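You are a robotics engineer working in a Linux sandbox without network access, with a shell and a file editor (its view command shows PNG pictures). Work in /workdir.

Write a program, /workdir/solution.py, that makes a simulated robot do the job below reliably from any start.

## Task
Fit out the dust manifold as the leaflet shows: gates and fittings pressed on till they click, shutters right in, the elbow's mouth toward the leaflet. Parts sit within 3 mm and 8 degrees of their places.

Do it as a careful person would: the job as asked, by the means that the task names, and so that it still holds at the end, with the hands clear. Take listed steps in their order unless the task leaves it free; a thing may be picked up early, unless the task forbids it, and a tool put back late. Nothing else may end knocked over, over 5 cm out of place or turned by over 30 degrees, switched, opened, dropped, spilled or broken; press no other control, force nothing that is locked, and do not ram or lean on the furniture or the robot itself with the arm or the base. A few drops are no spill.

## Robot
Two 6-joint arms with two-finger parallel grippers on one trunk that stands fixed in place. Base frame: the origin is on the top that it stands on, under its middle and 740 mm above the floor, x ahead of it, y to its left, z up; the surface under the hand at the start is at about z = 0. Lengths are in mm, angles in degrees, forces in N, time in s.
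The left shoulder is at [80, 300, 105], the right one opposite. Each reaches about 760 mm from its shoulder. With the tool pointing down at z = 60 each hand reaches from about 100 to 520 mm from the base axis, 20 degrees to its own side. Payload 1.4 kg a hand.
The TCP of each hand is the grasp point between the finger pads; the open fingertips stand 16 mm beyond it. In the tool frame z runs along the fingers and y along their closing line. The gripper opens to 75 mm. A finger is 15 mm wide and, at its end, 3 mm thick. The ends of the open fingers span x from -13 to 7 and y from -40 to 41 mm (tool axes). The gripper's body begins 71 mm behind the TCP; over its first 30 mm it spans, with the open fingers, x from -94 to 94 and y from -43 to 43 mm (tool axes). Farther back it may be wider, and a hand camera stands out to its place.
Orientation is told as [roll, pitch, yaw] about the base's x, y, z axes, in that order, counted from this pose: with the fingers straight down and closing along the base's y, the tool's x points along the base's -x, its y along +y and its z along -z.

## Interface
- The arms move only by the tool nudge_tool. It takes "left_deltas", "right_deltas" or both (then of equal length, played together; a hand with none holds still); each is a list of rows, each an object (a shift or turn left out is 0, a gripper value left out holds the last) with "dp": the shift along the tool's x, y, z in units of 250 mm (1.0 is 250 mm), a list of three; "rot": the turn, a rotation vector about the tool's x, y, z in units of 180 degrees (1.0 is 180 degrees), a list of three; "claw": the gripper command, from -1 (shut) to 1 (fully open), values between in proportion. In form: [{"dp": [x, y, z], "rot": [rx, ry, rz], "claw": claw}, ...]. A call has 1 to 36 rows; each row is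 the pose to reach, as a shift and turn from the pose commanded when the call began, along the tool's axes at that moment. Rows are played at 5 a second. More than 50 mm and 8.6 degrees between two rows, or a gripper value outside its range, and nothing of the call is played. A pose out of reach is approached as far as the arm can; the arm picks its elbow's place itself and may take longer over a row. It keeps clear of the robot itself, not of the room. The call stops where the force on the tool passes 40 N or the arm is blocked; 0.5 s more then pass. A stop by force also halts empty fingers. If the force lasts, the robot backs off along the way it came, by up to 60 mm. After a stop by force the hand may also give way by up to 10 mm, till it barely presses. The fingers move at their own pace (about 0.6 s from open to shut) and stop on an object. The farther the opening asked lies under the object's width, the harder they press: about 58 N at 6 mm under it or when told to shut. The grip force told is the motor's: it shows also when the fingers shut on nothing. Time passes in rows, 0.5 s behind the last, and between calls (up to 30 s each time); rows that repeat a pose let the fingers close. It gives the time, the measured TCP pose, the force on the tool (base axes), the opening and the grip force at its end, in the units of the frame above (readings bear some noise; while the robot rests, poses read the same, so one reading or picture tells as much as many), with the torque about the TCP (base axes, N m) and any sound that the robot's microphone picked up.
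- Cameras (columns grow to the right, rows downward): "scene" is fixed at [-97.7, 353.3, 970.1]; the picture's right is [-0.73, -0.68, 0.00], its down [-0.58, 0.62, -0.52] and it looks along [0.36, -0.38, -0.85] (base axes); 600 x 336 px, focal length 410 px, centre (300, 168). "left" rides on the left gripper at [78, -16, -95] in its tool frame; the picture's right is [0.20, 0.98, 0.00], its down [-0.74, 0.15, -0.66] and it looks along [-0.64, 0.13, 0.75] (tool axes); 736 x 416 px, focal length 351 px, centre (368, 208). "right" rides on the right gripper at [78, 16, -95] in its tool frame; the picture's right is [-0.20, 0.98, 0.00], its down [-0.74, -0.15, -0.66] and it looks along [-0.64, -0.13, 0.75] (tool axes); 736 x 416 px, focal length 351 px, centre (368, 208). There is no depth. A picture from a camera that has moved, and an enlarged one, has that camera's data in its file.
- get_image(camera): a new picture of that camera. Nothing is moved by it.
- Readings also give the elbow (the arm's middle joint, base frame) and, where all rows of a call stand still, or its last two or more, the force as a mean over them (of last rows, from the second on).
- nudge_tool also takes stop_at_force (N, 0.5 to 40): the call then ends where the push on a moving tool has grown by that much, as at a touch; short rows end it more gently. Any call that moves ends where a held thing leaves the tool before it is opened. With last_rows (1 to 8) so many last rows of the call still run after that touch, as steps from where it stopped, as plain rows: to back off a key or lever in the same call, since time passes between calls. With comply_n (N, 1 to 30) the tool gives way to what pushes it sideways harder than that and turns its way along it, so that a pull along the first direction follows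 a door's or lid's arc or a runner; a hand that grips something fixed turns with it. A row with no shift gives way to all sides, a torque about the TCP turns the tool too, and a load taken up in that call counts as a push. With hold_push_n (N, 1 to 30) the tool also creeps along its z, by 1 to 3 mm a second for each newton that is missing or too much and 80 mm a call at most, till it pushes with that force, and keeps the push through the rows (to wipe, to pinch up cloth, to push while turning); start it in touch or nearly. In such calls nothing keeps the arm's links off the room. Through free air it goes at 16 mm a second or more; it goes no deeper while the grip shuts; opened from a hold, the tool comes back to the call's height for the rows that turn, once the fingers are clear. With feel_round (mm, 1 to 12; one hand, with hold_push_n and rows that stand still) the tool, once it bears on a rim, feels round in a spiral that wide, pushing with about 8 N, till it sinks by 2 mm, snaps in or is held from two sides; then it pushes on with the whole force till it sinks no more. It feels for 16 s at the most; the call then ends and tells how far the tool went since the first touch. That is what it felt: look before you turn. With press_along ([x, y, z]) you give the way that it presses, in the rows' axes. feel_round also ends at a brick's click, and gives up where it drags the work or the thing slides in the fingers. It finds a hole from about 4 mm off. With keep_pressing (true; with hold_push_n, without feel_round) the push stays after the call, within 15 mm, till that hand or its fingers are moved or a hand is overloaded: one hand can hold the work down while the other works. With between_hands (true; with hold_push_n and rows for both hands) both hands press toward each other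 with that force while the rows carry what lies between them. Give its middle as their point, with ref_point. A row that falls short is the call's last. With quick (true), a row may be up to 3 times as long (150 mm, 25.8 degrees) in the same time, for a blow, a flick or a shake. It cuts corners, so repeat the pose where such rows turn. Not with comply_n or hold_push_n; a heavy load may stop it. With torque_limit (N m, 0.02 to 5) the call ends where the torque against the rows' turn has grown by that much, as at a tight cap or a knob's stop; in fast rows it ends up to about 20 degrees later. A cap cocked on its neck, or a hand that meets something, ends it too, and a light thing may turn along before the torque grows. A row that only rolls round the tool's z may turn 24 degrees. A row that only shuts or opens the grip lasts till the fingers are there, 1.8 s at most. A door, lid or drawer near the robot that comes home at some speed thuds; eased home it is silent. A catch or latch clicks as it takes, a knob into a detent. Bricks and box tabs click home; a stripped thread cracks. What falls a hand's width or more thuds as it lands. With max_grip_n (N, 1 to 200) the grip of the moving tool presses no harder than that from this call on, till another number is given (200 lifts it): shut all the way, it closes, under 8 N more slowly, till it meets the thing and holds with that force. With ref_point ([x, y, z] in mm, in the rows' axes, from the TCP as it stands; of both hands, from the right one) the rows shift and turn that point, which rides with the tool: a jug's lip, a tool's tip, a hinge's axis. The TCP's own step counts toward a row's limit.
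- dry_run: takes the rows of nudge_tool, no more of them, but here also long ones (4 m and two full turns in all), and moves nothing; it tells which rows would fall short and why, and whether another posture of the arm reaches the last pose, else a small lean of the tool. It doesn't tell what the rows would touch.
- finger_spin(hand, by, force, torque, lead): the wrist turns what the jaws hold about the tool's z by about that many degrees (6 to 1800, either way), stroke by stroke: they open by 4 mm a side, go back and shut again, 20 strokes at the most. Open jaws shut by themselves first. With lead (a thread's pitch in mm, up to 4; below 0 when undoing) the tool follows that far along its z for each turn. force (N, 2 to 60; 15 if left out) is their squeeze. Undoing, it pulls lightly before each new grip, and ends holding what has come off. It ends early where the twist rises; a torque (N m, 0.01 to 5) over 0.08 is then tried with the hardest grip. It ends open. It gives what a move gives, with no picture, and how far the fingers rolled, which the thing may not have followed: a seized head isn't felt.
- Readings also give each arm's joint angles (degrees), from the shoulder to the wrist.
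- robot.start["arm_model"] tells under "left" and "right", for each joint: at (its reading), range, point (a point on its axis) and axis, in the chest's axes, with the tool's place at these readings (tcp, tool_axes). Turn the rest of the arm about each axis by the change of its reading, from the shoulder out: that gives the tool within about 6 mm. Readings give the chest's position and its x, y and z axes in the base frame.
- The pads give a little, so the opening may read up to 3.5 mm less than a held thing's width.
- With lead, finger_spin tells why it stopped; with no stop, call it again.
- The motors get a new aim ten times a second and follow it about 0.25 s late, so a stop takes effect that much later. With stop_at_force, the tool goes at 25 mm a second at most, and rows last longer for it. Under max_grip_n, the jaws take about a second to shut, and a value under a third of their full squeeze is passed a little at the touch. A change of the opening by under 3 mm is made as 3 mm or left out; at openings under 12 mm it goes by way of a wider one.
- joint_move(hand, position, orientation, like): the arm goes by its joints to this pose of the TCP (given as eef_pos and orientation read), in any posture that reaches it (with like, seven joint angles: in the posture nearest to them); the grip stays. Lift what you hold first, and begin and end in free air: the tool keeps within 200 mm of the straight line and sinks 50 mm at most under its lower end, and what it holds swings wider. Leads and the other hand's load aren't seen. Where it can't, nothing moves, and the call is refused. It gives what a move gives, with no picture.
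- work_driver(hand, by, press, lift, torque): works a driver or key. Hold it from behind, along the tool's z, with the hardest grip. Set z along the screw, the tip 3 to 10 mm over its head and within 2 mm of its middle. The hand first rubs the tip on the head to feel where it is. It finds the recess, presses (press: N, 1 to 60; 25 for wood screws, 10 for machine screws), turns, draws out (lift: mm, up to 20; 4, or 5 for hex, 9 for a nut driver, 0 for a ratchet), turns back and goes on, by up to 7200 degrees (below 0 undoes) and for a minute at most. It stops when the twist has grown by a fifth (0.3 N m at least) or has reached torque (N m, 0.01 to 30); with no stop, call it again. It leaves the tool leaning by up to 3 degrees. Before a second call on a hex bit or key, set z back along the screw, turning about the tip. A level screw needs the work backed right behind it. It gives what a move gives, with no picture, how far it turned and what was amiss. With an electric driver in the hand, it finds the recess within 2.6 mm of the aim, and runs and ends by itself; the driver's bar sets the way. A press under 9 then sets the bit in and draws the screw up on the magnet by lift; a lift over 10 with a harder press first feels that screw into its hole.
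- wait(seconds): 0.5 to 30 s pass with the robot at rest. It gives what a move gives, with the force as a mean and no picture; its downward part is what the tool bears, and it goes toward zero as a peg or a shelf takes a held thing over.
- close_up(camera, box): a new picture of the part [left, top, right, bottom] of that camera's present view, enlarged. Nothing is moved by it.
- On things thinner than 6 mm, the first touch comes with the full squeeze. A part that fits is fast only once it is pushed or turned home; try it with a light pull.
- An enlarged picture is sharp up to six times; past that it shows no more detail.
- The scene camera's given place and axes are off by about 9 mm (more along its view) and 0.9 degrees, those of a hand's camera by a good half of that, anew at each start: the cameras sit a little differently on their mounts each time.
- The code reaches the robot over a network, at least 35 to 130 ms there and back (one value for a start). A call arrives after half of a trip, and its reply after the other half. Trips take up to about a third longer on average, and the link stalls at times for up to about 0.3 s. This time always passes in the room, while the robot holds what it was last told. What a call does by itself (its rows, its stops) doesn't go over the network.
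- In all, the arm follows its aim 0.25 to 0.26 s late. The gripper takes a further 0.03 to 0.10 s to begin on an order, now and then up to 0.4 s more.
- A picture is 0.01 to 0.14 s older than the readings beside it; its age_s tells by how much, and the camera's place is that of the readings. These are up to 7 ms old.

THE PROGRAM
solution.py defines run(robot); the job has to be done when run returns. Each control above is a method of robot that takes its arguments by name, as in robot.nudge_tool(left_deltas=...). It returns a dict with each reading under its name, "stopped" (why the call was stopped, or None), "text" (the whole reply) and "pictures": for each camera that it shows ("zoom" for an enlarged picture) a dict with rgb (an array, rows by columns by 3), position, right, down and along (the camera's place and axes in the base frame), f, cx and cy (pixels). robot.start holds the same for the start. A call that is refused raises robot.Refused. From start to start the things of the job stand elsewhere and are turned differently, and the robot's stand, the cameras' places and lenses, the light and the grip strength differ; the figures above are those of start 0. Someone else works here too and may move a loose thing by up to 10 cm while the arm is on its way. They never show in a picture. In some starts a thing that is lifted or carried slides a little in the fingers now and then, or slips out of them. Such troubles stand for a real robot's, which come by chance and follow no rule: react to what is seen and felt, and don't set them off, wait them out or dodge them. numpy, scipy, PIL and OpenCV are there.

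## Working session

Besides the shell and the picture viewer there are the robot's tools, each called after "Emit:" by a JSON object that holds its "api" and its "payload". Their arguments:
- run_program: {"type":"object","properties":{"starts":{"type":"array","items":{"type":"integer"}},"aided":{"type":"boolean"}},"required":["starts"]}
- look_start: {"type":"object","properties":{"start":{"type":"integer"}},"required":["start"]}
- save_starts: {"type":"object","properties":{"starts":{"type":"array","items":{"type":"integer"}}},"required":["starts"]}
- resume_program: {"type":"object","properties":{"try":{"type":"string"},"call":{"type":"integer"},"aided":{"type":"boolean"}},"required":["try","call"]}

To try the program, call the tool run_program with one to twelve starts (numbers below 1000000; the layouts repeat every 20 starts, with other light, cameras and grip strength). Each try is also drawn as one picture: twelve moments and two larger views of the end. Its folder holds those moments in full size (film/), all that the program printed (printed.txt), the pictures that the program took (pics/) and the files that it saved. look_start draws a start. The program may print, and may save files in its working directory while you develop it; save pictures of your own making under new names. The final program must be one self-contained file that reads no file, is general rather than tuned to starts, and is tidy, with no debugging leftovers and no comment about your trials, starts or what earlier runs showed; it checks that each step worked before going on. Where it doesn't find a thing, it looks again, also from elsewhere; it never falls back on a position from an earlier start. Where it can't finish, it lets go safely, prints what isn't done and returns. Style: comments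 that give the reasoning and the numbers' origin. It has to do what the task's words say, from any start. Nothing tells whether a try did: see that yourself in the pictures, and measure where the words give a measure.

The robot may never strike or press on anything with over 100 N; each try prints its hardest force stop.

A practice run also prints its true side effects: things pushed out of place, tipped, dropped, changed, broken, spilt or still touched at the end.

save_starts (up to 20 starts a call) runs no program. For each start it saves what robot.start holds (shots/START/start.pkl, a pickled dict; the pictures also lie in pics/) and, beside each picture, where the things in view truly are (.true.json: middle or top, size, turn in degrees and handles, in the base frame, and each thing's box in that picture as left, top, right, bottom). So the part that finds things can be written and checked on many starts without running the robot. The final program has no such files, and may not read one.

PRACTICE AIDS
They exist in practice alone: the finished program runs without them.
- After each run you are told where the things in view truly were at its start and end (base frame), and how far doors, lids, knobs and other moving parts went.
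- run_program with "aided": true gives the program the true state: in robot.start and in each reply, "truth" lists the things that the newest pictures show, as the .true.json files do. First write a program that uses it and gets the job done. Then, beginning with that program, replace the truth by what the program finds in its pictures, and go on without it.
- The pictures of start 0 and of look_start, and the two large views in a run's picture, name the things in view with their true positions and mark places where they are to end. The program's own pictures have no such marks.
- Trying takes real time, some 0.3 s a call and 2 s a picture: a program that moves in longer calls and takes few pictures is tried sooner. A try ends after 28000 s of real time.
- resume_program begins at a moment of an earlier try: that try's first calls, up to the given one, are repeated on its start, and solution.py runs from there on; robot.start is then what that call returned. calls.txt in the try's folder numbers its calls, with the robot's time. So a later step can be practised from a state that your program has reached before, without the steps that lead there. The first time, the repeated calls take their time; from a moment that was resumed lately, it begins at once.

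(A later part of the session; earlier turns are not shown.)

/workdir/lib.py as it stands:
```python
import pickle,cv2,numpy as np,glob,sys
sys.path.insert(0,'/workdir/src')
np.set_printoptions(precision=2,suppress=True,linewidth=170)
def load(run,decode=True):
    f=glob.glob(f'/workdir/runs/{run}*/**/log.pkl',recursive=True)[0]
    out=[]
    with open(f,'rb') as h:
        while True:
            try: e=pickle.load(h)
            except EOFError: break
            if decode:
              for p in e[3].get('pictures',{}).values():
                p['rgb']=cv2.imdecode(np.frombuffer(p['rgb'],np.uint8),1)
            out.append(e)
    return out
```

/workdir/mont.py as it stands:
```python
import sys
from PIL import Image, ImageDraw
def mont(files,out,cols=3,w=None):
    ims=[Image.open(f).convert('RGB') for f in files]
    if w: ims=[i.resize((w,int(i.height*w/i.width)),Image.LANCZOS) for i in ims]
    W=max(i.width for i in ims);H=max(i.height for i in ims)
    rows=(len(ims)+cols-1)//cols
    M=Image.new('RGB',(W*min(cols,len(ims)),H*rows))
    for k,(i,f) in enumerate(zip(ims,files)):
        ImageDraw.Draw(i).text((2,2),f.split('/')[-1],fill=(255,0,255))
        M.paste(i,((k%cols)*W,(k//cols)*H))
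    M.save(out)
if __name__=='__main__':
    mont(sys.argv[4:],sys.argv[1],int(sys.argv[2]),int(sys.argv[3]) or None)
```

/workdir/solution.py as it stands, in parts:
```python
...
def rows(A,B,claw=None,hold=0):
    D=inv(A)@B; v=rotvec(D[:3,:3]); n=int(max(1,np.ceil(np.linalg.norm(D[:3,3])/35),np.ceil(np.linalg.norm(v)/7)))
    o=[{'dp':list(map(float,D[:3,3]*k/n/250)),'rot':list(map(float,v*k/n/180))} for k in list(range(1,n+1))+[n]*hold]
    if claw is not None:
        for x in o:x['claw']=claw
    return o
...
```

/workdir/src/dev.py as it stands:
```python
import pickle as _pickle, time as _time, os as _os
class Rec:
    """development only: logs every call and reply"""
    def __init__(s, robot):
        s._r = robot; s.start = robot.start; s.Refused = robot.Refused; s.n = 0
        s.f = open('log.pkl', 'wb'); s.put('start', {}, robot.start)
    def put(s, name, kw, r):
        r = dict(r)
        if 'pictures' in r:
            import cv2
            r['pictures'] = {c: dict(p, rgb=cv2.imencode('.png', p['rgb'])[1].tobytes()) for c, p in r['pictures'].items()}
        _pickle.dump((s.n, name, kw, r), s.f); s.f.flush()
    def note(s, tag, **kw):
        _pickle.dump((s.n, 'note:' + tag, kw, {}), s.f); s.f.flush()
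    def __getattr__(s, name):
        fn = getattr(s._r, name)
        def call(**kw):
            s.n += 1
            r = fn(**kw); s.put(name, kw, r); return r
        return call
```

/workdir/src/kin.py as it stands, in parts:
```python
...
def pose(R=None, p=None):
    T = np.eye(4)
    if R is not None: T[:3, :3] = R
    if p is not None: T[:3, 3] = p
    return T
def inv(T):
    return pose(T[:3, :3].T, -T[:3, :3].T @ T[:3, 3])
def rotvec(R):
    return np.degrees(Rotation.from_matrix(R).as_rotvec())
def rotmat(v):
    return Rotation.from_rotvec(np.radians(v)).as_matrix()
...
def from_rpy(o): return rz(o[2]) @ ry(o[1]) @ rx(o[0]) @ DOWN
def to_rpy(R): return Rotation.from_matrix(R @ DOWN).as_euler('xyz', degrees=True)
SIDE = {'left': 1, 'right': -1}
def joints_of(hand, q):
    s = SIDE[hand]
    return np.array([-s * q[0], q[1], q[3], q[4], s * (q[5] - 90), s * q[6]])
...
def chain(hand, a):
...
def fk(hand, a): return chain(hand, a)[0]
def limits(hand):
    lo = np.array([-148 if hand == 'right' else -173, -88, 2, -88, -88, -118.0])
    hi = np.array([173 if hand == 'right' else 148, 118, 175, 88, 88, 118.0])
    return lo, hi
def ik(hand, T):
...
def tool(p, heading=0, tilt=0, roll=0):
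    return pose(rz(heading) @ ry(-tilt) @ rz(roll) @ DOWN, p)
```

Emit:
{"api": "run_program", "payload": {"starts": [10], "aided": true}}

```text
start 10: the program ran to its end; ended at 54 s after 68 calls; force stops 0; side effects: none; picture: runs/004_start10/film.png
truly, at the start (base frame, mm): gate shutter middle [237.0, 38.0, 10.0], turned -75.0 degrees; gate shutter middle [343.0, -4.0, 10.0], turned -107.0 degrees; gate shutter middle [231.0, 289.0, 10.0], turned -11.0 degrees; gate shutter middle [146.0, -204.0, 10.0], turned -63.0 degrees; red blast gate middle [334.0, -121.0, 25.0], turned -151.0 degrees; black elbow middle [449.0, 268.0, 23.0], turned -86.0 degrees; yellow blast gate middle [300.0, 127.0, 25.0], turned -72.0 degrees; grey reducer middle [215.0, -300.0, 21.0], turned 106.0 degrees; green blast gate middle [362.0, -215.0, 25.0], turned -8.0 degrees; ribbed hose cuff middle [236.0, 386.0, 27.0], turned 166.0 degrees; blue blast gate middle [336.0, 266.0, 25.0], turned 142.0 degrees; blanking cap middle [454.0, -275.0, 12.0], turned 11.0 degrees; pointed infill middle [380.0, -496.0, 10.0], turned 0.0 degrees; pointed infill middle [500.0, -496.0, 10.0], turned 0.0 degrees; under bar middle [438.0, -546.0, 10.0], turned 0.0 degrees; under bar middle [438.0, -590.0, 10.0], turned 0.0 degrees
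truly, at the end (base frame, mm): gate shutter middle [237.0, 38.0, 10.0], turned -75.0 degrees; gate shutter middle [343.0, -4.0, 10.0], turned -107.0 degrees; gate shutter middle [231.0, 289.0, 10.0], turned -11.0 degrees; gate shutter middle [146.0, -204.0, 10.0], turned -63.0 degrees; red blast gate middle [334.0, -121.0, 25.0], turned -151.0 degrees; black elbow middle [449.0, 268.0, 23.0], turned -86.0 degrees; yellow blast gate middle [300.0, 127.0, 25.0], turned -72.0 degrees; grey reducer middle [215.0, -300.0, 21.0], turned 106.0 degrees; green blast gate middle [362.0, -215.0, 25.0], turned -8.0 degrees; blue blast gate middle [336.0, 266.0, 25.0], turned 142.0 degrees; blanking cap middle [454.0, -275.0, 12.0], turned 11.0 degrees; pointed infill middle [380.0, -496.0, 10.0], turned 0.0 degrees; pointed infill middle [500.0, -496.0, 10.0], turned 0.0 degrees; under bar middle [438.0, -546.0, 10.0], turned 0.0 degrees; under bar middle [438.0, -590.0, 10.0], turned 0.0 degrees; leaflet middle [658.0, 8.0, 133.0], turned -88.0 degrees
0.7, 0.5, 0.8] []
(0, -2, 0) 0.53 45.0 [329.7, -245.0, 188.8] [0.6, -9.5, 0.0] [ 0.63  0.58 -0.74  0.61  0.62 -0.58] [0.2, 1.2, 1.4] []
(0, -4, 0) 0.55 45.8 [330.5, -249.3, 188.8] [0.5, -9.5, 0.0] [ 0.51  0.73 -0.9   0.64  0.49 -0.65] [1.0, 0.1, 1.3] []
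(2, 0, 0) 0.40 46.6 [330.4, -250.0, 188.7] [0.4, -9.5, 0.1] [ 0.48  0.3  -0.44  0.62  0.48 -0.51] [-0.2, 0.6, -0.8] []
(2, 0, 0) 0.39 47.4 [330.7, -251.5, 188.5] [0.4, -9.5, 0.0] [ 0.34 -0.13  0.02  0.6   0.47 -0.27] [-0.8, 0.1, -0.3] []
(4, 0, 0) 0.42 48.2 [331.0, -251.7, 188.1] [0.4, -9.4, 0.0] [ 0.36 -0.91  0.95  0.54  0.45 -0.39] [-2.3, 0.0, -1.3] []
(-2, 0, 0) 0.40 49.0 [331.1, -251.7, 188.0] [0.4, -9.3, 0.0] [ 0.3  -0.37  0.48  0.57  0.46 -0.34] [-1.6, 0.6, -1.5] []
(-2, 0, 0) 0.42 49.8 [331.0, -251.7, 188.2] [0.4, -9.4, 0.0] [ 0.24 -0.03  0.02  0.6   0.47 -0.27] [0.6, -0.1, 0.4] []
(-4, 0, 0) 0.43 50.6 [330.9, -251.7, 188.4] [0.4, -9.4, 0.0] [ 0.21  0.83 -0.9   0.64  0.49 -0.15] [1.5, 1.1, 0.7] []
(-4, 0, 0) 0.52 51.5 [327.6, -251.6, 187.3] [0.3, -9.1, 0.1] [ 0.19  1.1  -1.    0.67  0.51 -0.12] [3.3, -1.0, 1.9] []
(0, 0, 0) 0.42 52.2 [327.4, -251.7, 187.7] [0.3, -9.2, 0.1] [ 0.19  1.   -1.    0.67  0.51 -0.12] [1.3, 0.4, 1.4] []
(0, 0, 0) 0.38 53.1 [327.4, -251.7, 187.7] [0.3, -9.2, 0.1] [ 0.19  1.   -1.    0.67  0.51 -0.12] [2.0, -0.1, 1.9] []
time_s: 53.1
left_eef_pos: [326.6, 245.7, 186.3]
left_orientation: [-0.5, -8.8, -0.3]
left_wrist_force: [0.9, 0.0, 0.8]
left_mean force: [1.18, -0.27, 0.35]
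left_ft_torque: [-0.02, -0.01, -0.01]
left_grip_width: 75.0
left_finger_force: 0.2
left_joint angles: [10.5, 3.0, 0.0, 86.7, 81.6, 91.1, 10.2]
left_elbow: [93.1, 293.9, 369.0]
right_eef_pos: [327.4, -251.7, 187.7]
right_orientation: [0.3, -9.2, 0.1]
right_wrist_force: [2.0, -0.1, 1.9]
right_mean force: [2.15, 0.44, 1.12]
right_ft_torque: [0.0, 0.03, 0.01]
right_grip_width: 75.0
right_finger_force: 0.0
right_joint angles: [9.5, 2.6, 0.0, 86.6, 81.6, 91.1, 9.3]
right_elbow: [92.0, -294.9, 368.8]
right joints allow a turn about the tool's z of: [110.0, -130.0]
chest position: [0.0, 0.0, 105.0]
chest axes: [[1.0, 0.0, 0.0], [0.0, 1.0, 0.0], [0.0, 0.0, 1.0]]
0.9333877563476562 taken
left hand would fall short: row 1 (row 1: joint 4 at its end (1 is at the shoulder); short by 171.0 mm and 0.0 degrees; no clear posture reaches the last pose from here; it does with the tool turned by [0.0, -30.0, 0.0] degrees about the base axes)
/workdir/runs/004_start10 ['.link', 'solution.py', 'printed.txt', 'pics', 'log.pkl']
```

```bash
cd /workdir; head -58 runs/004_start10/printed.txt | cut -c1-170; python3 mont.py tmp/m.png 2 900 $(ls runs/004_start10/pics/*zoom*.png) $(ls runs/004_start10/pics/*left*.png | tail -1)
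```

```text
0.4577796459197998 time_s: 1.1
left_eef_pos: [334.8, 246.7, 212.0]
left_orientation: [-1.5, -13.3, -1.1]
left_wrist_force: [-0.1, 0.8, 1.4]
left_ft_torque: [-0.04, -0.09, -0.02]
left_grip_width: 75.0
left_finger_force: 0.1
left_joint angles: [10.0, 2.2, 0.0, 81.4, 83.1, 90.6, 8.6]
left_elbow: [89.0, 295.3, 369.0]
right_eef_pos: [397.8, -293.6, 121.8]
right_orientation: [0.9, 1.1, 1.1]
right_wrist_force: [-0.2, -0.2, -0.5]
right_ft_torque: [0.0, 0.0, -0.02]
right_grip_width: 75.0
right_finger_force: 0.0
right_joint angles: [0.7, 25.8, 0.0, 73.8, 81.5, 89.1, -0.4]
right_elbow: [195.1, -297.9, 343.0]
chest position: [0.0, 0.0, 105.0]
chest axes: [[1.0, 0.0, 0.0], [0.0, 1.0, 0.0], [0.0, 0.0, 1.0]] []
cmd [-9.97  3.38 82.9  83.87  1.72  9.82] read [-10.    2.2  81.4  83.1   0.6   8.6]
[[-0.    0.   -0.   -0.02]
 [ 0.    0.    0.   -0.06]
 [ 0.    0.   -0.   -0.18]
 [ 0.    0.    0.    0.  ]]
(0, 0, 1) 0.30 1.9 [333.0, 248.0, 206.0] [-1.0, -11.7, -0.4] [ 0.07 -0.65 -0.58 -0.71 -0.82 -0.52] [-0.9, -0.1, -0.2] []
(0, 0, 1) 0.29 2.7 [332.0, 248.2, 206.3] [-1.0, -11.5, -0.4] [ 0.07 -0.72 -0.27 -0.66 -0.82 -0.52] [-0.3, -0.5, -0.9] []
(0, 0, 1) 0.30 3.6 [331.0, 247.8, 206.2] [-0.9, -11.2, -0.4] [-0.03 -0.69  0.05 -0.7  -0.82 -0.52] [-1.2, 0.3, 0.1] []
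(0, 0, 2) 0.28 4.4 [329.6, 248.7, 206.0] [-0.8, -10.8, -0.4] [ 0.07 -0.84  0.69 -0.79 -0.82 -0.52] [-0.8, -0.3, -1.6] []
(0, 0, 5) 0.28 5.2 [328.8, 248.7, 209.6] [-0.8, -10.6, -0.4] [ 0.07 -0.93  1.11 -0.92 -0.82 -0.52] [-1.5, 0.5, -1.7] []
(0, 0, -1) 0.48 6.0 [328.0, 248.8, 209.6] [-0.8, -10.4, -0.4] [ 0.07 -0.85  0.68 -0.38 -0.82 -0.52] [-1.8, 0.7, -1.6] []
(0, 0, -1) 0.37 6.8 [328.1, 248.8, 209.7] [-0.8, -10.4, -0.4] [ 0.07 -0.77  0.35 -0.23 -0.82 -0.52] [-1.5, 0.1, -0.4] []
(0, 0, -2) 0.41 7.6 [328.1, 248.7, 209.6] [-0.8, -10.4, -0.4] [ 0.07 -0.62 -0.19  0.26 -0.82 -0.52] [-0.4, -0.8, -0.5] []
(0, 0, -2) 0.43 8.4 [328.1, 248.7, 209.5] [-0.8, -10.4, -0.4] [ 0.07 -0.47 -0.83  0.75 -0.82 -0.52] [-0.5, 0.5, 0.8] []
(0, 0, -4) 0.40 9.2 [327.9, 248.9, 204.2] [-0.7, -10.0, -0.4] [ 0.07 -0.18 -0.8   0.93 -0.72 -0.52] [0.5, 0.5, 1.1] []
(0, 0, -4) 0.39 10.1 [328.7, 249.1, 199.3] [-0.6, -9.7, -0.4] [ 0.17  0.09 -0.83  0.9  -0.72 -0.52] [1.8, -0.7, 0.6] []
(0, 0, -4) 0.39 10.9 [328.7, 248.9, 194.1] [-0.6, -9.4, -0.4] [ 0.07  0.34 -0.85  0.96 -0.72 -0.52] [1.1, -0.4, 1.7] []
(0, 0, -4) 0.57 11.7 [328.9, 248.8, 189.8] [-0.6, -9.2, -0.4] [ 0.07  0.48 -0.94  1.11 -0.72 -0.52] [1.0, -0.6, 1.4] []
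(0, 1, 0) 0.46 12.5 [329.5, 249.2, 189.7] [-0.6, -9.4, -0.3] [-0.03  0.52 -0.98  0.92 -0.69 -0.33] [0.7, 0.4, 0.8] []
(0, 1, 0) 0.42 13.3 [329.6, 249.2, 188.9] [-0.6, -9.3, -0.3] [-0.22  0.56 -0.72  0.72 -0.66 -0.14] [1.9, 0.5, 0.3] []
(0, 2, 0) 0.48 14.3 [329.4, 250.2, 188.2] [-0.5, -9.2, -0.2] [-0.41  0.63 -0.7   0.74 -0.59  0.15] [1.5, -0.3, 2.3] []
(0, 4, 0) 0.43 15.1 [330.0, 253.8, 188.2] [-0.5, -9.2, 0.3] [-0.5   0.77 -0.85  0.77 -0.55  0.73] [1.1, -0.4, 1.6] []
(0, -2, 0) 0.44 15.9 [329.9, 253.8, 188.1] [-0.5, -9.2, 0.2] [-0.11  0.71 -0.77  0.75 -0.52  0.34] [1.4, -0.4, 0.9] []
(0, -2, 0) 0.54 16.7 [329.6, 252.5, 187.9] [-0.5, -9.2, 0.0] [ 0.09  0.63 -0.7   0.74 -0.59 -0.05] [1.6, -0.8, 0.1] []
(0, -2, 0) 0.44 17.5 [329.5, 252.0, 187.9] [-0.5, -9.2, 0.0] [ 0.38  0.56 -0.52  0.72 -0.66 -0.34] [1.1, -0.4, 0.4] []
(0, -2, 0) 0.42 18.3 [329.4, 250.7, 188.0] [-0.5, -9.2, 0.0] [ 0.47  0.48 -0.44  0.71 -0.72 -0.52] [1.0, 0.6, 0.8] []
(0, -4, 0) 0.38 19.1 [328.8, 246.7, 187.8] [-0.6, -9.2, -0.2] [ 0.55  0.32 -0.26  0.58 -0.86 -0.69] [1.5, -0.3, 0.7] []
(2, 0, 0) 0.35 20.0 [328.9, 246.6, 187.7] [-0.6, -9.2, -0.1] [ 0.48 -0.12  0.19  0.55 -0.84 -0.52] [-0.5, 0.1, 1.0] []
(2, 0, 0) 0.36 20.8 [329.0, 246.7, 187.5] [-0.6, -9.2, -0.1] [ 0.4  -0.55  0.65  0.53 -0.83 -0.45] [-0.7, -0.2, -1.7] []
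(4, 0, 0) 0.34 21.6 [331.5, 246.4, 187.7] [-0.6, -9.3, -0.1] [ 0.26 -0.82  0.99  0.37 -0.81 -0.31] [-2.3, 1.0, -1.3] []
(-2, 0, 0) 0.46 22.4 [331.6, 246.3, 187.8] [-0.6, -9.3, -0.1] [ 0.33 -0.38  0.52  0.5  -0.82 -0.38] [-1.3, -0.2, -1.3] []
(-2, 0, 0) 0.35 23.2 [331.6, 246.3, 187.9] [-0.6, -9.3, -0.1] [ 0.4   0.05  0.05  0.53 -0.83 -0.45] [-1.3, 0.6, -0.2] []
(-4, 0, 0) 0.37 24.0 [331.6, 246.1, 188.3] [-0.7, -9.3, -0.1] [ 0.55  0.82 -0.96  0.58 -0.86 -0.59] [1.5, -0.4, 1.1] []
(-4, 0, 0) 0.37 24.8 [328.0, 246.5, 186.1] [-0.6, -8.8, -0.1] [ 0.6   1.38 -0.96  0.71 -0.88 -0.64] [1.7, -0.2, 1.6] []
(0, 0, 0) 0.35 25.6 [327.8, 246.5, 186.5] [-0.6, -8.9, -0.1] [ 0.6   1.28 -0.96  0.71 -0.88 -0.64] [1.4, -0.1, 1.7] []
(0, 0, 0) 0.35 26.5 [327.7, 246.4, 186.5] [-0.6, -8.9, -0.1] [ 0.6   1.28 -0.96  0.71 -0.88 -0.64] [2.2, -0.2, 1.1] []
time_s: 26.5
left_eef_pos: [327.7, 246.4, 186.5]
left_orientation: [-0.6, -8.9, -0.1]
```

View /workdir/tmp/m.png

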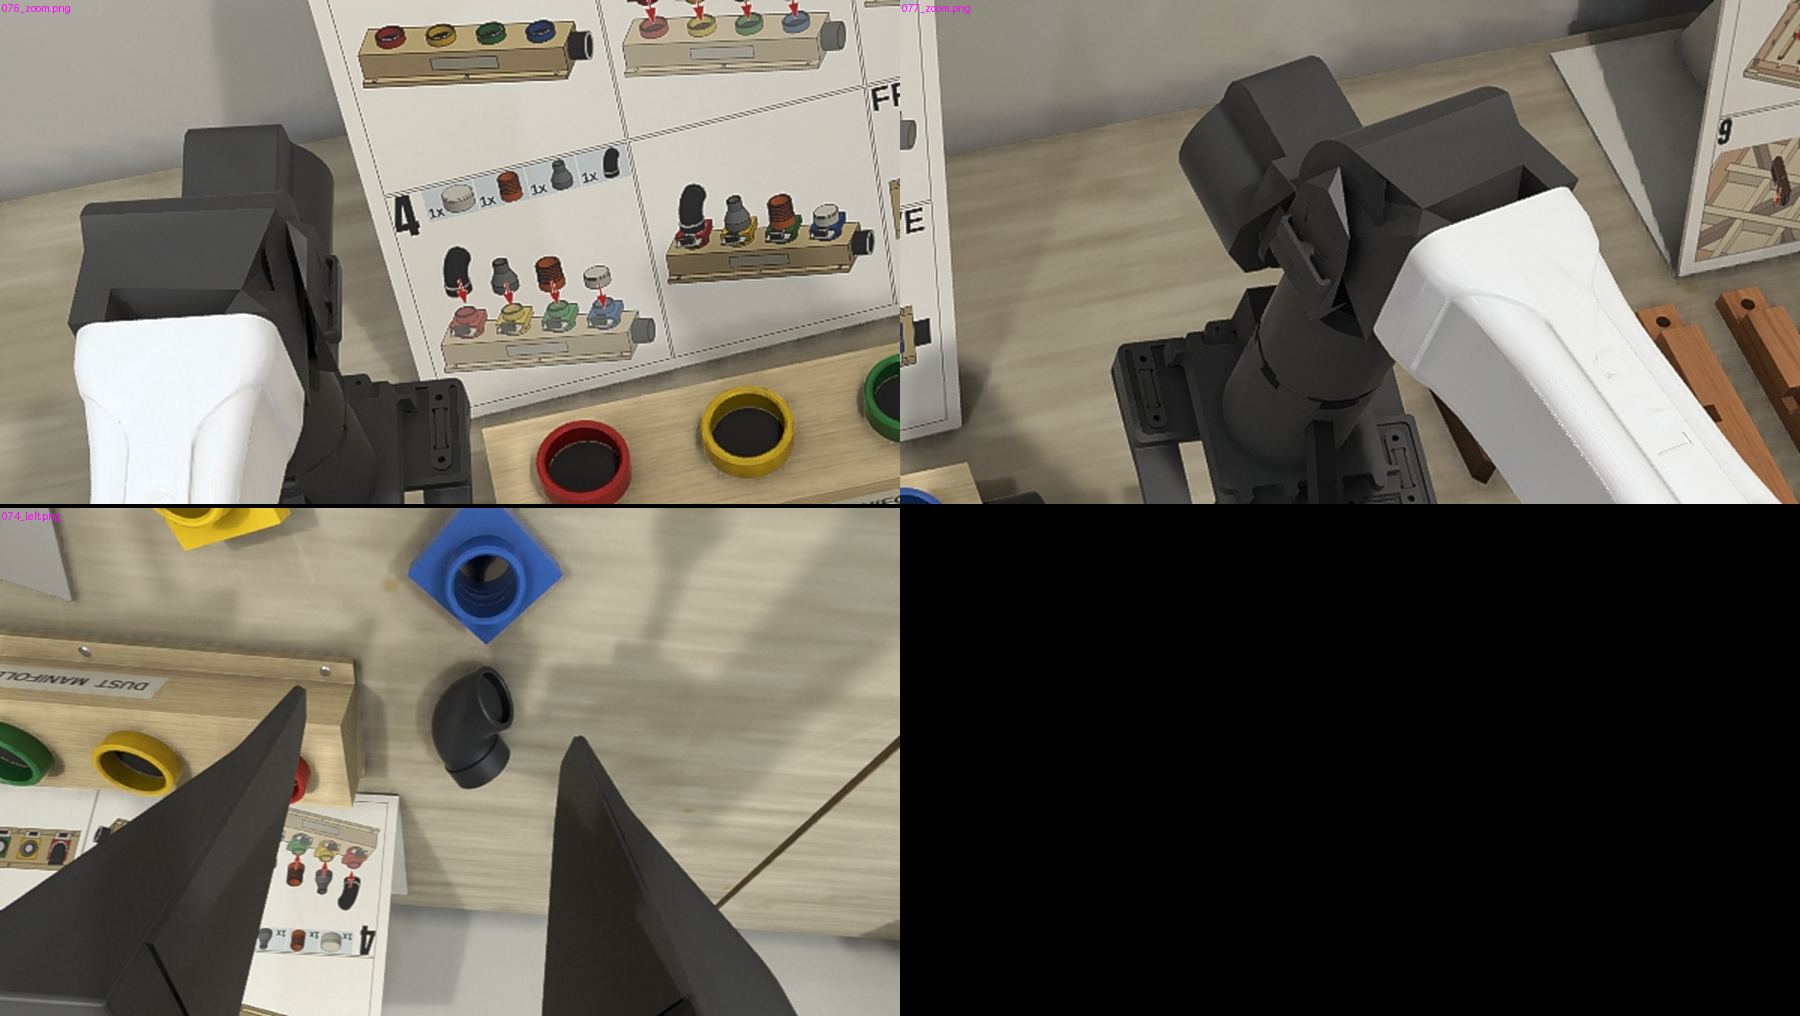

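```bash
cd /workdir; cat > tmp/a1.py <<'EOF'
import sys; sys.path.insert(0,'/workdir')
from lib import *
from kin import *
L=load('004')
for h in ('left','right'):
    C=None;X=[];Y=[]
    for n,name,kw,r in L:
        if name=='joint_move' and kw['hand']==h: C=pose(from_rpy(kw['orientation']),kw['position'])
        elif name=='nudge_tool' and h+'_deltas' in kw:
            row=kw[h+'_deltas'][-1]; C=C@pose(rotmat(np.array(row['rot'])*180),np.array(row['dp'])*250)
            a=joints_of(h,r[h+'_joint angles']);T,P,A=chain(h,a)
            a2=ik(h,pose(from_rpy(r[h+'_orientation']),r[h+'_eef_pos']))
            J=np.r_[np.cross(A,T[:3,3]-P).T/1000,A.T]
            tau=J.T@np.r_[r[h+'_wrist_force'],r[h+'_ft_torque']]
            X.append(a-ik(h,C));Y.append(tau)
            if h=='left' and n<8:print(a-a2)
    X=np.array(X);Y=np.array(Y)
    for j in range(6):
        k,b=np.polyfit(np.radians(X[:,j]),Y[:,j],1)
        print(h,j,'k %.1f b %.2f res %.3f rng %.2f'%(k,b,np.std(Y[:,j]-k*np.radians(X[:,j])-b),np.ptp(X[:,j])))
print(L[3][3]['text'])
print([k for k in L[-3][3]])
EOF
python3 tmp/a1.py
```

```text
[-0.02 -0.   -0.1   0.01 -0.03  0.02]
[-0.05  0.01 -0.04  0.04  0.01  0.04]
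[-0.01  0.02  0.03 -0.06 -0.07 -0.11]
[-0.02 -0.01  0.03 -0.03 -0.08 -0.01]
[-0.01 -0.    0.   -0.01 -0.05 -0.03]
[-0.02 -0.01 -0.09  0.09 -0.01 -0.02]
left 0 k 1.2 b -0.02 res 0.118 rng 1.10
left 1 k -9.9 b -0.03 res 0.169 rng 2.31
left 2 k 37.4 b 0.10 res 0.195 rng 2.09
left 3 k -19.2 b 0.08 res 0.250 rng 2.03
left 4 k 2.7 b 0.01 res 0.068 rng 0.36
left 5 k 1.7 b 0.01 res 0.022 rng 1.42
right 0 k 18.3 b -0.02 res 0.146 rng 1.18
right 1 k -10.0 b -0.05 res 0.171 rng 2.03
right 2 k 34.3 b 0.04 res 0.198 rng 2.36
right 3 k -15.3 b 0.02 res 0.247 rng 2.03
right 4 k -8.8 b 0.13 res 0.108 rng 0.44
right 5 k 2.6 b -0.00 res 0.030 rng 1.51
time_s: 2.7
left_eef_pos: [332.0, 248.2, 206.3]
left_orientation: [-1.0, -11.5, -0.4]
left_wrist_force: [-0.3, -0.5, -0.9]
left_ft_torque: [-0.02, -0.03, -0.02]
left_grip_width: 75.0
left_finger_force: 0.1
left_joint angles: [9.9, 2.8, 0.0, 82.0, 83.7, 90.9, 9.3]
left_elbow: [93.0, 294.0, 369.2]
right_eef_pos: [397.8, -293.6, 121.8]
right_orientation: [0.9, 1.1, 1.1]
right_wrist_force: [0.3, 0.3, -0.1]
right_ft_torque: [-0.03, 0.0, -0.02]
right_grip_width: 75.0
right_finger_force: 0.2
right_joint angles: [0.7, 25.8, 0.0, 73.8, 81.5, 89.1, -0.4]
right_elbow: [195.1, -297.9, 343.0]
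left joints allow a turn about the tool's z of: [130.0, -110.0]
chest position: [0.0, 0.0, 105.0]
chest axes: [[1.0, 0.0, 0.0], [0.0, 1.0, 0.0], [0.0, 0.0, 1.0]]
['stopped', 'text', 'left hand would fall short', 'truth', 'pictures']
```

```bash
cd /workdir; cat > exp/base.py <<'EOF'
np.set_printoptions(precision=2,suppress=True,linewidth=170)
def read(r,h): return pose(from_rpy(r[h+'_orientation']), r[h+'_eef_pos'])
def camT(p): return pose(np.c_[p['right'],p['down'],p['along']],p['position'])
def mount(h):
    s=SIDE[h]
    al=np.array([-.643,.133*s,.754]);al/=np.linalg.norm(al);ri=np.array([.203*s,.979,0]);ri-=al*(ri@al);ri/=np.linalg.norm(ri)
    return pose(np.c_[ri,np.cross(al,ri),al],[77.8,-16*s,-95])
def ok(h,a,m=3):
    if a is None: return False
    lo,hi=limits(h); lo[2]=25
    return bool(np.all(a>lo+m)&np.all(a<hi-m))
class A:
    def __init__(s,robot,h,T):
        s.robot=robot;s.h=h
        s.r=robot.joint_move(hand=h,position=list(map(float,T[:3,3])),orientation=list(map(float,to_rpy(T[:3,:3]))))
        s.C=T
    def play(s,Ts,claw=None,**kw):
        for i in range(0,len(Ts),36):
            I=inv(s.C);rows=[]
            for T in Ts[i:i+36]:
                D=I@T;rows.append({'dp':list(map(float,D[:3,3]/250)),'rot':list(map(float,rotvec(D[:3,:3])/180))})
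                if claw is not None: rows[-1]['claw']=claw
            s.r=s.robot.nudge_tool(**{s.h+'_deltas':rows},**kw);s.C=T
            if s.r['stopped']: print('STOP',s.r['stopped'])
        return s.r
    def jpath(s,A,B):
        a,b=ik(s.h,A),ik(s.h,B);n=1
        while True:
            Ts=[fk(s.h,a+(b-a)*k/n) for k in range(n+1)]
            if all(np.linalg.norm(x[:3,3]-y[:3,3])<40 and np.linalg.norm(rotvec(x[:3,:3].T@y[:3,:3]))<8 for x,y in zip(Ts,Ts[1:])): return Ts[1:]
            n+=1
    def lpath(s,A,B,step=30):
        v=rotvec(A[:3,:3].T@B[:3,:3]);d=B[:3,3]-A[:3,3];n=int(max(1,np.ceil(np.linalg.norm(d)/step),np.ceil(np.linalg.norm(v)/7)))
        return [pose(A[:3,:3]@rotmat(v*k/n),A[:3,3]+d*k/n) for k in range(1,n+1)]
    def go(s,T,up=0,hold=2):
        way=[s.C]
        for W in (s.C,T):
            U=pose(None,[0,0,up])@W
            if up and ok(s.h,ik(s.h,U)): way.append(U)
        way.append(T)
        Ts=sum([s.jpath(a,b) for a,b in zip(way,way[1:])],[])
        return s.play(Ts+[T]*hold)
    def zoom(s,target,half,T=None):
        c=inv(read(s.r,s.h)@mount(s.h))@np.r_[target,1]
        u,v=368+351.1*c[0]/c[2],208+351.1*c[1]/c[2];w=351.1*half/c[2]
        return s.robot.close_up(camera=s.h,box=[int(max(0,u-w)),int(max(0,v-w)),int(min(736,u+w)),int(min(416,v+w))])
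def view(h,target,az,el,d,off=27,roll=0):
    dirv=np.array([np.cos(np.radians(el))*np.cos(np.radians(az)),np.cos(np.radians(el))*np.sin(np.radians(az)),-np.sin(np.radians(el))])
    T=tool([0,0,0],az,90-el-off,roll)
    T[:3,3]=np.array(target)-d*dirv-T[:3,:3]@mount(h)[:3,3]
    return T
def low(T):
    P=np.array([[0,0,16],[94,43,-71],[94,-43,-71],[-94,43,-71],[-94,-43,-71],[0,41,16],[0,-41,16]])
    return (P@T[:3,:3].T+T[:3,3])
EOF
cat > exp/e2.py <<'EOF'
PLAN={'left':[('yellow',[300,127,25],[(-35,80,200),(-40,50,230),(-10,30,230),(-70,30,250),(-95,45,230)]),
 ('shutter',[237,38,10],[(-55,80,200),(-60,30,260),(-90,40,240)]),
 ('blue',[336,266,25],[(20,35,210),(-40,30,210)]),
 ('elbow',[449,268,23],[(0,80,200),(0,45,220),(35,45,220),(-40,45,220)]),
 ('cuff',[236,386,27],[(30,70,200),(60,35,210),(90,35,210)]),
 ('man',[475,60,70],[(-30,60,230),(-20,35,250),(-40,20,270),(0,45,270),(-55,45,250),(-10,55,320)])],
 'right':[('red',[334,-121,25],[(35,80,200),(30,30,240),(65,30,250),(0,30,220)]),
 ('shutter',[343,-4,10],[(45,80,190),(45,30,280),(80,35,260)]),
 ('reducer',[215,-300,21],[(0,80,200),(50,50,210),(-50,50,210),(-80,45,210)]),
 ('cap',[454,-275,12],[(0,80,200),(-20,35,240),(20,45,220)]),
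 ('man',[475,-50,70],[(30,60,230),(20,35,250),(40,20,270),(0,45,270),(55,45,250),(10,55,320)])]}
def run(robot):
    robot=Rec(robot)
    home={h:tool([280,330*SIDE[h],220],10*SIDE[h],10) for h in SIDE}
    arms={h:A(robot,h,home[h]) for h in SIDE}
    for h in SIDE:
        a=arms[h]
        for name,t,vs in PLAN[h]:
            for v in vs:
                T=view(h,t,*v)
                if not ok(h,ik(h,T)) or low(T)[:,2].min()<70: print('skip',name,v);continue
                a.go(T,up=60)
                robot.note('view',name=name,hand=h,target=t)
                if name=='man': robot.get_image(camera=h)
                else: a.zoom(t,62)
        a.go(home[h],up=60)
    robot.get_image(camera='scene')
EOF
cat src/kin.py exp/base.py exp/e2.py > tmp/t.py; cat >> tmp/t.py <<'EOF'
for h in SIDE:
    for name,t,vs in PLAN[h]:
        for v in vs:
            T=view(h,t,*v);print(h,name,v,ok(h,ik(h,T)),T[:3,3],low(T)[:,2].min().round(),low(T)[:,0].max().round(),ik(h,T))
EOF
python3 tmp/t.py; cat src/kin.py src/dev.py exp/base.py exp/e2.py > solution.py
```

```text
left yellow (-35, 80, 200) False [318.92 133.28 108.37] 93.0 434.0 [-33.28  34.1   69.28  93.61   0.5   -1.64]
left yellow (-40, 50, 230) True [271.47 171.82 126.13] 111.0 357.0 [-31.41  -7.84 110.76  64.21  -1.93  -8.37]
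left yellow (-10, 30, 230) True [221.83 157.03 102.7 ] 89.0 269.0 [-50.81 -30.11 134.06  49.87  20.85  35.91]
left yellow (-70, 30, 250) True [281.   225.99 112.7 ] 99.0 335.0 [ -6.64 -19.66 124.88  58.55 -29.13 -59.12]
left yellow (-95, 45, 230) True [321.11 184.67 121.33] 106.0 374.0 [-22.     0.71 103.56  70.31 -17.19 -72.18]
left shutter (-55, 80, 200) False [256.93  37.43  93.37] 78.0 356.0 [-53.53  39.6   63.74  93.66   0.43  -1.4 ]
left shutter (-60, 30, 260) True [196.77 139.68 102.7 ] 89.0 254.0 [-46.   -35.49 137.26  46.02  -7.57 -11.81]
left shutter (-90, 40, 240) True [253.   113.12 107.22] 92.0 296.0 [-40.08  -8.48 116.16  57.03 -17.4  -47.57]
left blue (20, 35, 210) True [275.34 260.95  98.1 ] 84.0 337.0 [-16.38 -25.86 131.66  51.03  16.17  33.04]
left blue (-40, 30, 210) True [296.59 319.96  92.7 ] 79.0 355.0 [ 15.57 -20.73 130.48  50.09 -26.69 -50.74]
left elbow (0, 80, 200) False [460.9  284.   106.37] 91.0 572.0 None
left elbow (0, 45, 220) True [396.79 284.   112.25] 97.0 464.0 [-2.8   7.15 99.46 55.41  0.86  2.66]
left elbow (35, 45, 220) True [397.05 251.16 112.25] 97.0 477.0 [-9.37  9.78 96.04 61.1  12.48 42.93]
left elbow (-40, 45, 220) True [419.29 313.82 112.25] 97.0 499.0 [  3.24  13.88  91.08  61.73 -12.22 -41.81]
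left cuff (30, 70, 200) True [225.61 398.48 111.17] 95.0 335.0 [ 30.55  -1.17 110.54  77.63   0.07  -0.55]
left cuff (60, 35, 210) True [192.78 343.14 100.1 ] 86.0 255.0 [  4.63 -42.18 137.32  68.04  22.72  51.96]
left cuff (90, 35, 210) True [220.   327.27 100.1 ] 86.0 263.0 [ -4.27 -24.35 129.01  77.6   27.92  94.84]
left man (-30, 60, 230) False [455.    90.02 178.39] 162.0 555.0 None
left man (-20, 35, 250) True [394.5  106.33 166.04] 152.0 456.0 [-31.2    9.55  86.52  56.39   5.23   9.92]
left man (-40, 20, 270) True [384.15 157.12 145.93] 134.0 427.0 [-19.09  -9.46 115.96  32.44 -14.09 -15.61]
left man (0, 45, 270) True [387.43  76.   194.61] 179.0 455.0 [-35.17  26.22  55.15  83.75  10.25  33.83]
left man (-55, 45, 250) True [445.99 129.33 180.47] 165.0 520.0 [-23.17  32.18  49.43  82.96  -9.38 -30.56]
left man (-10, 55, 320) False [385.92  91.95 248.88] 233.0 475.0 None
right red (35, 80, 200) False [ 352.92 -127.28  108.37] 93.0 468.0 [31.47 43.44 53.81 99.72 -1.03  3.38]
right red (30, 30, 240) True [ 263.32 -180.28  107.7 ] 94.0 320.0 [ 30.63 -29.57 133.65  42.92  -0.35  -0.53]
right red (65, 30, 250) True [ 306.44 -217.95  112.7 ] 99.0 362.0 [  8.49 -15.51 122.36  53.44  27.01  51.73]
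right red (0, 30, 220) True [ 260.46 -137.     97.7 ] 84.0 301.0 [ 47.99 -17.84 127.82  46.54 -23.87 -42.96]
right shutter (45, 80, 190) False [363.95  -5.67  83.52] 68.0 473.0 None
right shutter (45, 30, 280) True [ 265.57 -104.05  112.7 ] 99.0 324.0 [ 43.31 -17.99 125.82  39.18   0.92   1.42]
right shutter (80, 35, 260) True [ 341.45 -104.95  111.77] 98.0 392.0 [ 29.66   4.51 103.54  53.21  21.19  46.8 ]
right reducer (0, 80, 200) True [ 226.9  -316.    104.37] 89.0 338.0 [ -3.55   2.59 112.    82.37  -1.04   3.4 ]
right reducer (50, 50, 210) True [ 202.95 -339.25  106.81] 91.0 285.0 [-13.46 -29.17 129.1   74.18  11.61  62.86]
right reducer (-50, 50, 210) True [ 178.44 -281.32  106.81] 91.0 260.0 [  6.78 -36.32 132.23  76.88 -10.85 -56.09]
right reducer (-80, 45, 210) True [ 191.4  -258.32  103.18] 88.0 245.0 [  21.49  -28.93  129.8    82.83  -17.63 -102.06]
right cap (0, 80, 200) False [ 465.9  -291.     95.37] 80.0 577.0 None
right cap (-20, 35, 240) True [ 370.25 -261.54  102.3 ] 88.0 432.0 [ 10.74  -4.96 115.76  44.64 -13.89 -27.71]
right cap (20, 45, 220) True [ 410.41 -307.89  101.25] 86.0 489.0 [-1.87 10.67 97.77 54.78  6.61 20.9 ]
right man (30, 60, 230) False [455.   -80.02 178.39] 162.0 555.0 None
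right man (20, 35, 250) True [394.5  -96.33 166.04] 152.0 456.0 [ 32.59  10.77  85.04  56.76  -5.87 -11.15]
right man (40, 20, 270) True [ 384.15 -147.12  145.93] 134.0 427.0 [ 21.02  -8.77 115.45  31.91  12.81  14.12]
right man (0, 45, 270) True [387.43 -66.   194.61] 179.0 455.0 [ 36.36  28.13  52.23  84.97 -10.56 -35.  ]
right man (55, 45, 250) True [ 445.99 -119.33  180.47] 165.0 520.0 [24.43 33.5  47.31 83.56  9.04 29.33]
right man (10, 55, 320) False [385.92 -81.95 248.88] 233.0 475.0 None
```

```bash
cd /workdir; sed -i 's/(-35,80,200)/(-35,65,200)/; s/(-55,80,200)/(-55,65,200)/; s/\[(0,80,200),(0,45,220),(35/[(0,58,200),(0,45,220),(35/; s/(35,80,200)/(35,65,200)/; s/(45,80,190)/(45,55,200)/; s/\[(0,80,200),(-20,35,240)/[(0,58,200),(-20,35,240)/; s/(-30,60,230)/(-30,48,210)/; s/(30,60,230)/(30,48,210)/; s/(-10,55,320)/(-10,40,320)/; s/(10,55,320)/(10,40,320)/' exp/e2.py; cat src/kin.py src/dev.py exp/base.py exp/e2.py > solution.py
```

```text
(no output)
```

Emit:
{"api": "run_program", "payload": {"starts": [10], "aided": true}}

```text
start 10: the program crashed; ended at 0 s after 1 calls; force stops 0; side effects: none; picture: runs/005_start10/film.png
truly, at the start (base frame, mm): gate shutter middle [237.0, 38.0, 10.0], turned -75.0 degrees; gate shutter middle [343.0, -4.0, 10.0], turned -107.0 degrees; gate shutter middle [231.0, 289.0, 10.0], turned -11.0 degrees; gate shutter middle [146.0, -204.0, 10.0], turned -63.0 degrees; red blast gate middle [334.0, -121.0, 25.0], turned -151.0 degrees; black elbow middle [449.0, 268.0, 23.0], turned -86.0 degrees; yellow blast gate middle [300.0, 127.0, 25.0], turned -72.0 degrees; grey reducer middle [215.0, -300.0, 21.0], turned 106.0 degrees; green blast gate middle [362.0, -215.0, 25.0],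 turned -8.0 degrees; ribbed hose cuff middle [236.0, 386.0, 27.0], turned 166.0 degrees; blue blast gate middle [336.0, 266.0, 25.0], turned 142.0 degrees; blanking cap middle [454.0, -275.0, 12.0], turned 11.0 degrees; pointed infill middle [380.0, -496.0, 10.0], turned 0.0 degrees; pointed infill middle [500.0, -496.0, 10.0], turned 0.0 degrees; under bar middle [438.0, -546.0, 10.0], turned 0.0 degrees; under bar middle [438.0, -590.0, 10.0], turned 0.0 degrees
truly, at the end (base frame, mm): gate shutter middle [237.0, 38.0, 10.0], turned -75.0 degrees; gate shutter middle [343.0, -4.0, 10.0], turned -107.0 degrees; gate shutter middle [231.0, 289.0, 10.0], turned -11.0 degrees; gate shutter middle [146.0, -204.0, 10.0], turned -63.0 degrees; red blast gate middle [334.0, -121.0, 25.0], turned -151.0 degrees; black elbow middle [449.0, 268.0, 23.0], turned -86.0 degrees; yellow blast gate middle [300.0, 127.0, 25.0], turned -72.0 degrees; grey reducer middle [215.0, -300.0, 21.0], turned 106.0 degrees; green blast gate middle [362.0, -215.0, 25.0], turned -8.0 degrees; ribbed hose cuff middle [236.0, 386.0, 27.0], turned 166.0 degrees; blue blast gate middle [336.0, 266.0, 25.0], turned 142.0 degrees; blanking cap middle [454.0, -275.0, 12.0], turned 11.0 degrees; pointed infill middle [380.0, -496.0, 10.0], turned 0.0 degrees; pointed infill middle [500.0, -496.0, 10.0], turned 0.0 degrees; under bar middle [438.0, -546.0, 10.0], turned 0.0 degrees; under bar middle [438.0, -590.0, 10.0], turned 0.0 degrees
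Traceback (most recent call last):
  File "solution.py", line 158, in run
    arms={h:A(robot,h,home[h]) for h in SIDE}
            ~^^^^^^^^^^^^^^^^^
  File "solution.py", line 104, in __init__
    s.r=robot.joint_move(hand=h,position=list(map(float,T[:3,3])),orientation=list(map(float,to_rpy(T[:3,:3]))))
        ~~~~~~~~~~~~~~~~^^^^^^^^^^^^^^^^^^^^^^^^^^^^^^^^^^^^^^^^^^^^^^^^^^^^^^^^^^^^^^^^^^^^^^^^^^^^^^^^^^^^^^^^
  File "solution.py", line 88, in call
    r = fn(**kw); s.put(name, kw, r); return r
Refused: it found no way there; nothing moved
```

```bash
cd /workdir; cat runs/005*/printed.txt; cat > tmp/a2.py <<'EOF'
import sys; sys.path.insert(0,'/workdir')
from lib import *
import os
L=load('005');os.makedirs('tmp/v5',exist_ok=True)
k=0
for n,name,kw,r in L:
    if name=='note:view': nm=kw['name']
    if name in('close_up','get_image'):
        for c,p in r['pictures'].items():
            cv2.imwrite(f'tmp/v5/{k:02d}_{nm}.png',p['rgb'][::-1,::-1,::-1]);k+=1
EOF
python3 tmp/a2.py; ls tmp/v5; python3 mont.py tmp/m.png 3 0 $(ls tmp/v5/*yellow* tmp/v5/*blue* tmp/v5/*red.png | tail -9)
```

```text
Traceback (most recent call last):
  File "solution.py", line 158, in run
    arms={h:A(robot,h,home[h]) for h in SIDE}
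            ~^^^^^^^^^^^^^^^^^
  File "solution.py", line 104, in __init__
    s.r=robot.joint_move(hand=h,position=list(map(float,T[:3,3])),orientation=list(map(float,to_rpy(T[:3,:3]))))
        ~~~~~~~~~~~~~~~~^^^^^^^^^^^^^^^^^^^^^^^^^^^^^^^^^^^^^^^^^^^^^^^^^^^^^^^^^^^^^^^^^^^^^^^^^^^^^^^^^^^^^^^^
  File "solution.py", line 88, in call
    r = fn(**kw); s.put(name, kw, r); return r
Refused: it found no way there; nothing movedls: cannot access 'tmp/v5/*yellow*': No such file or directory
ls: cannot access 'tmp/v5/*blue*': No such file or directory
ls: cannot access 'tmp/v5/*red.png': No such file or directory
Traceback (most recent call last):
  File "/workdir/mont.py", line 14, in <module>
    mont(sys.argv[4:],sys.argv[1],int(sys.argv[2]),int(sys.argv[3]) or None)
    ~~~~^^^^^^^^^^^^^^^^^^^^^^^^^^^^^^^^^^^^^^^^^^^^^^^^^^^^^^^^^^^^^^^^^^^^
  File "/workdir/mont.py", line 6, in mont
    W=max(i.width for i in ims);H=max(i.height for i in ims)
ValueError: max() iterable argument is empty
```

View /workdir/tmp/m.png

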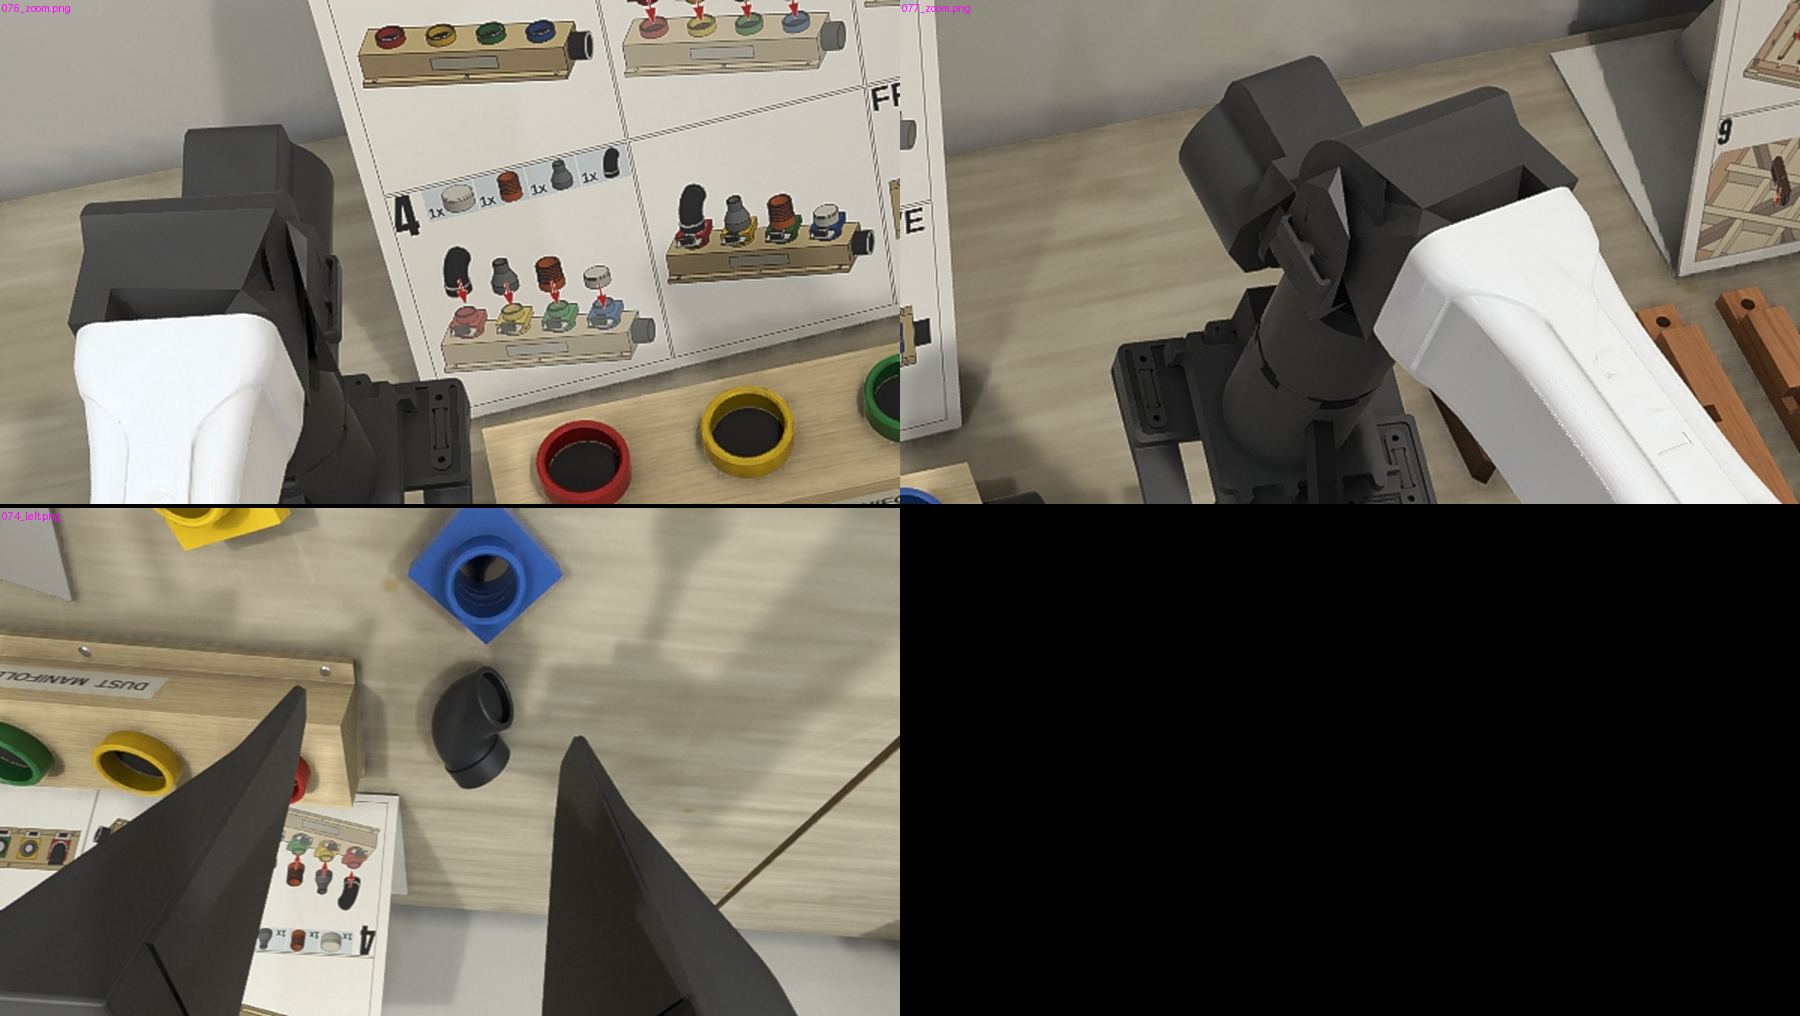

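```bash
cd /workdir; sed -i 's/tool(\[280,330\*SIDE\[h\],220\],10\*SIDE\[h\],10)/tool([330,300*SIDE[h],200],0,20)/' exp/e2.py; cat src/kin.py src/dev.py exp/base.py exp/e2.py > solution.py; python3 -c "
import sys;sys.path.insert(0,'src')
from kin import *
print(ik('left',tool([280,330,220],10,10)),ik('left',tool([330,300,200],0,20)))"
```

```text
[ 7.90172663 -6.35909242 87.52455651 88.84110573  0.36428236  2.06642373] [ 0.         -6.97095423 93.71731286 73.25364138 -0.          0.        ]
```

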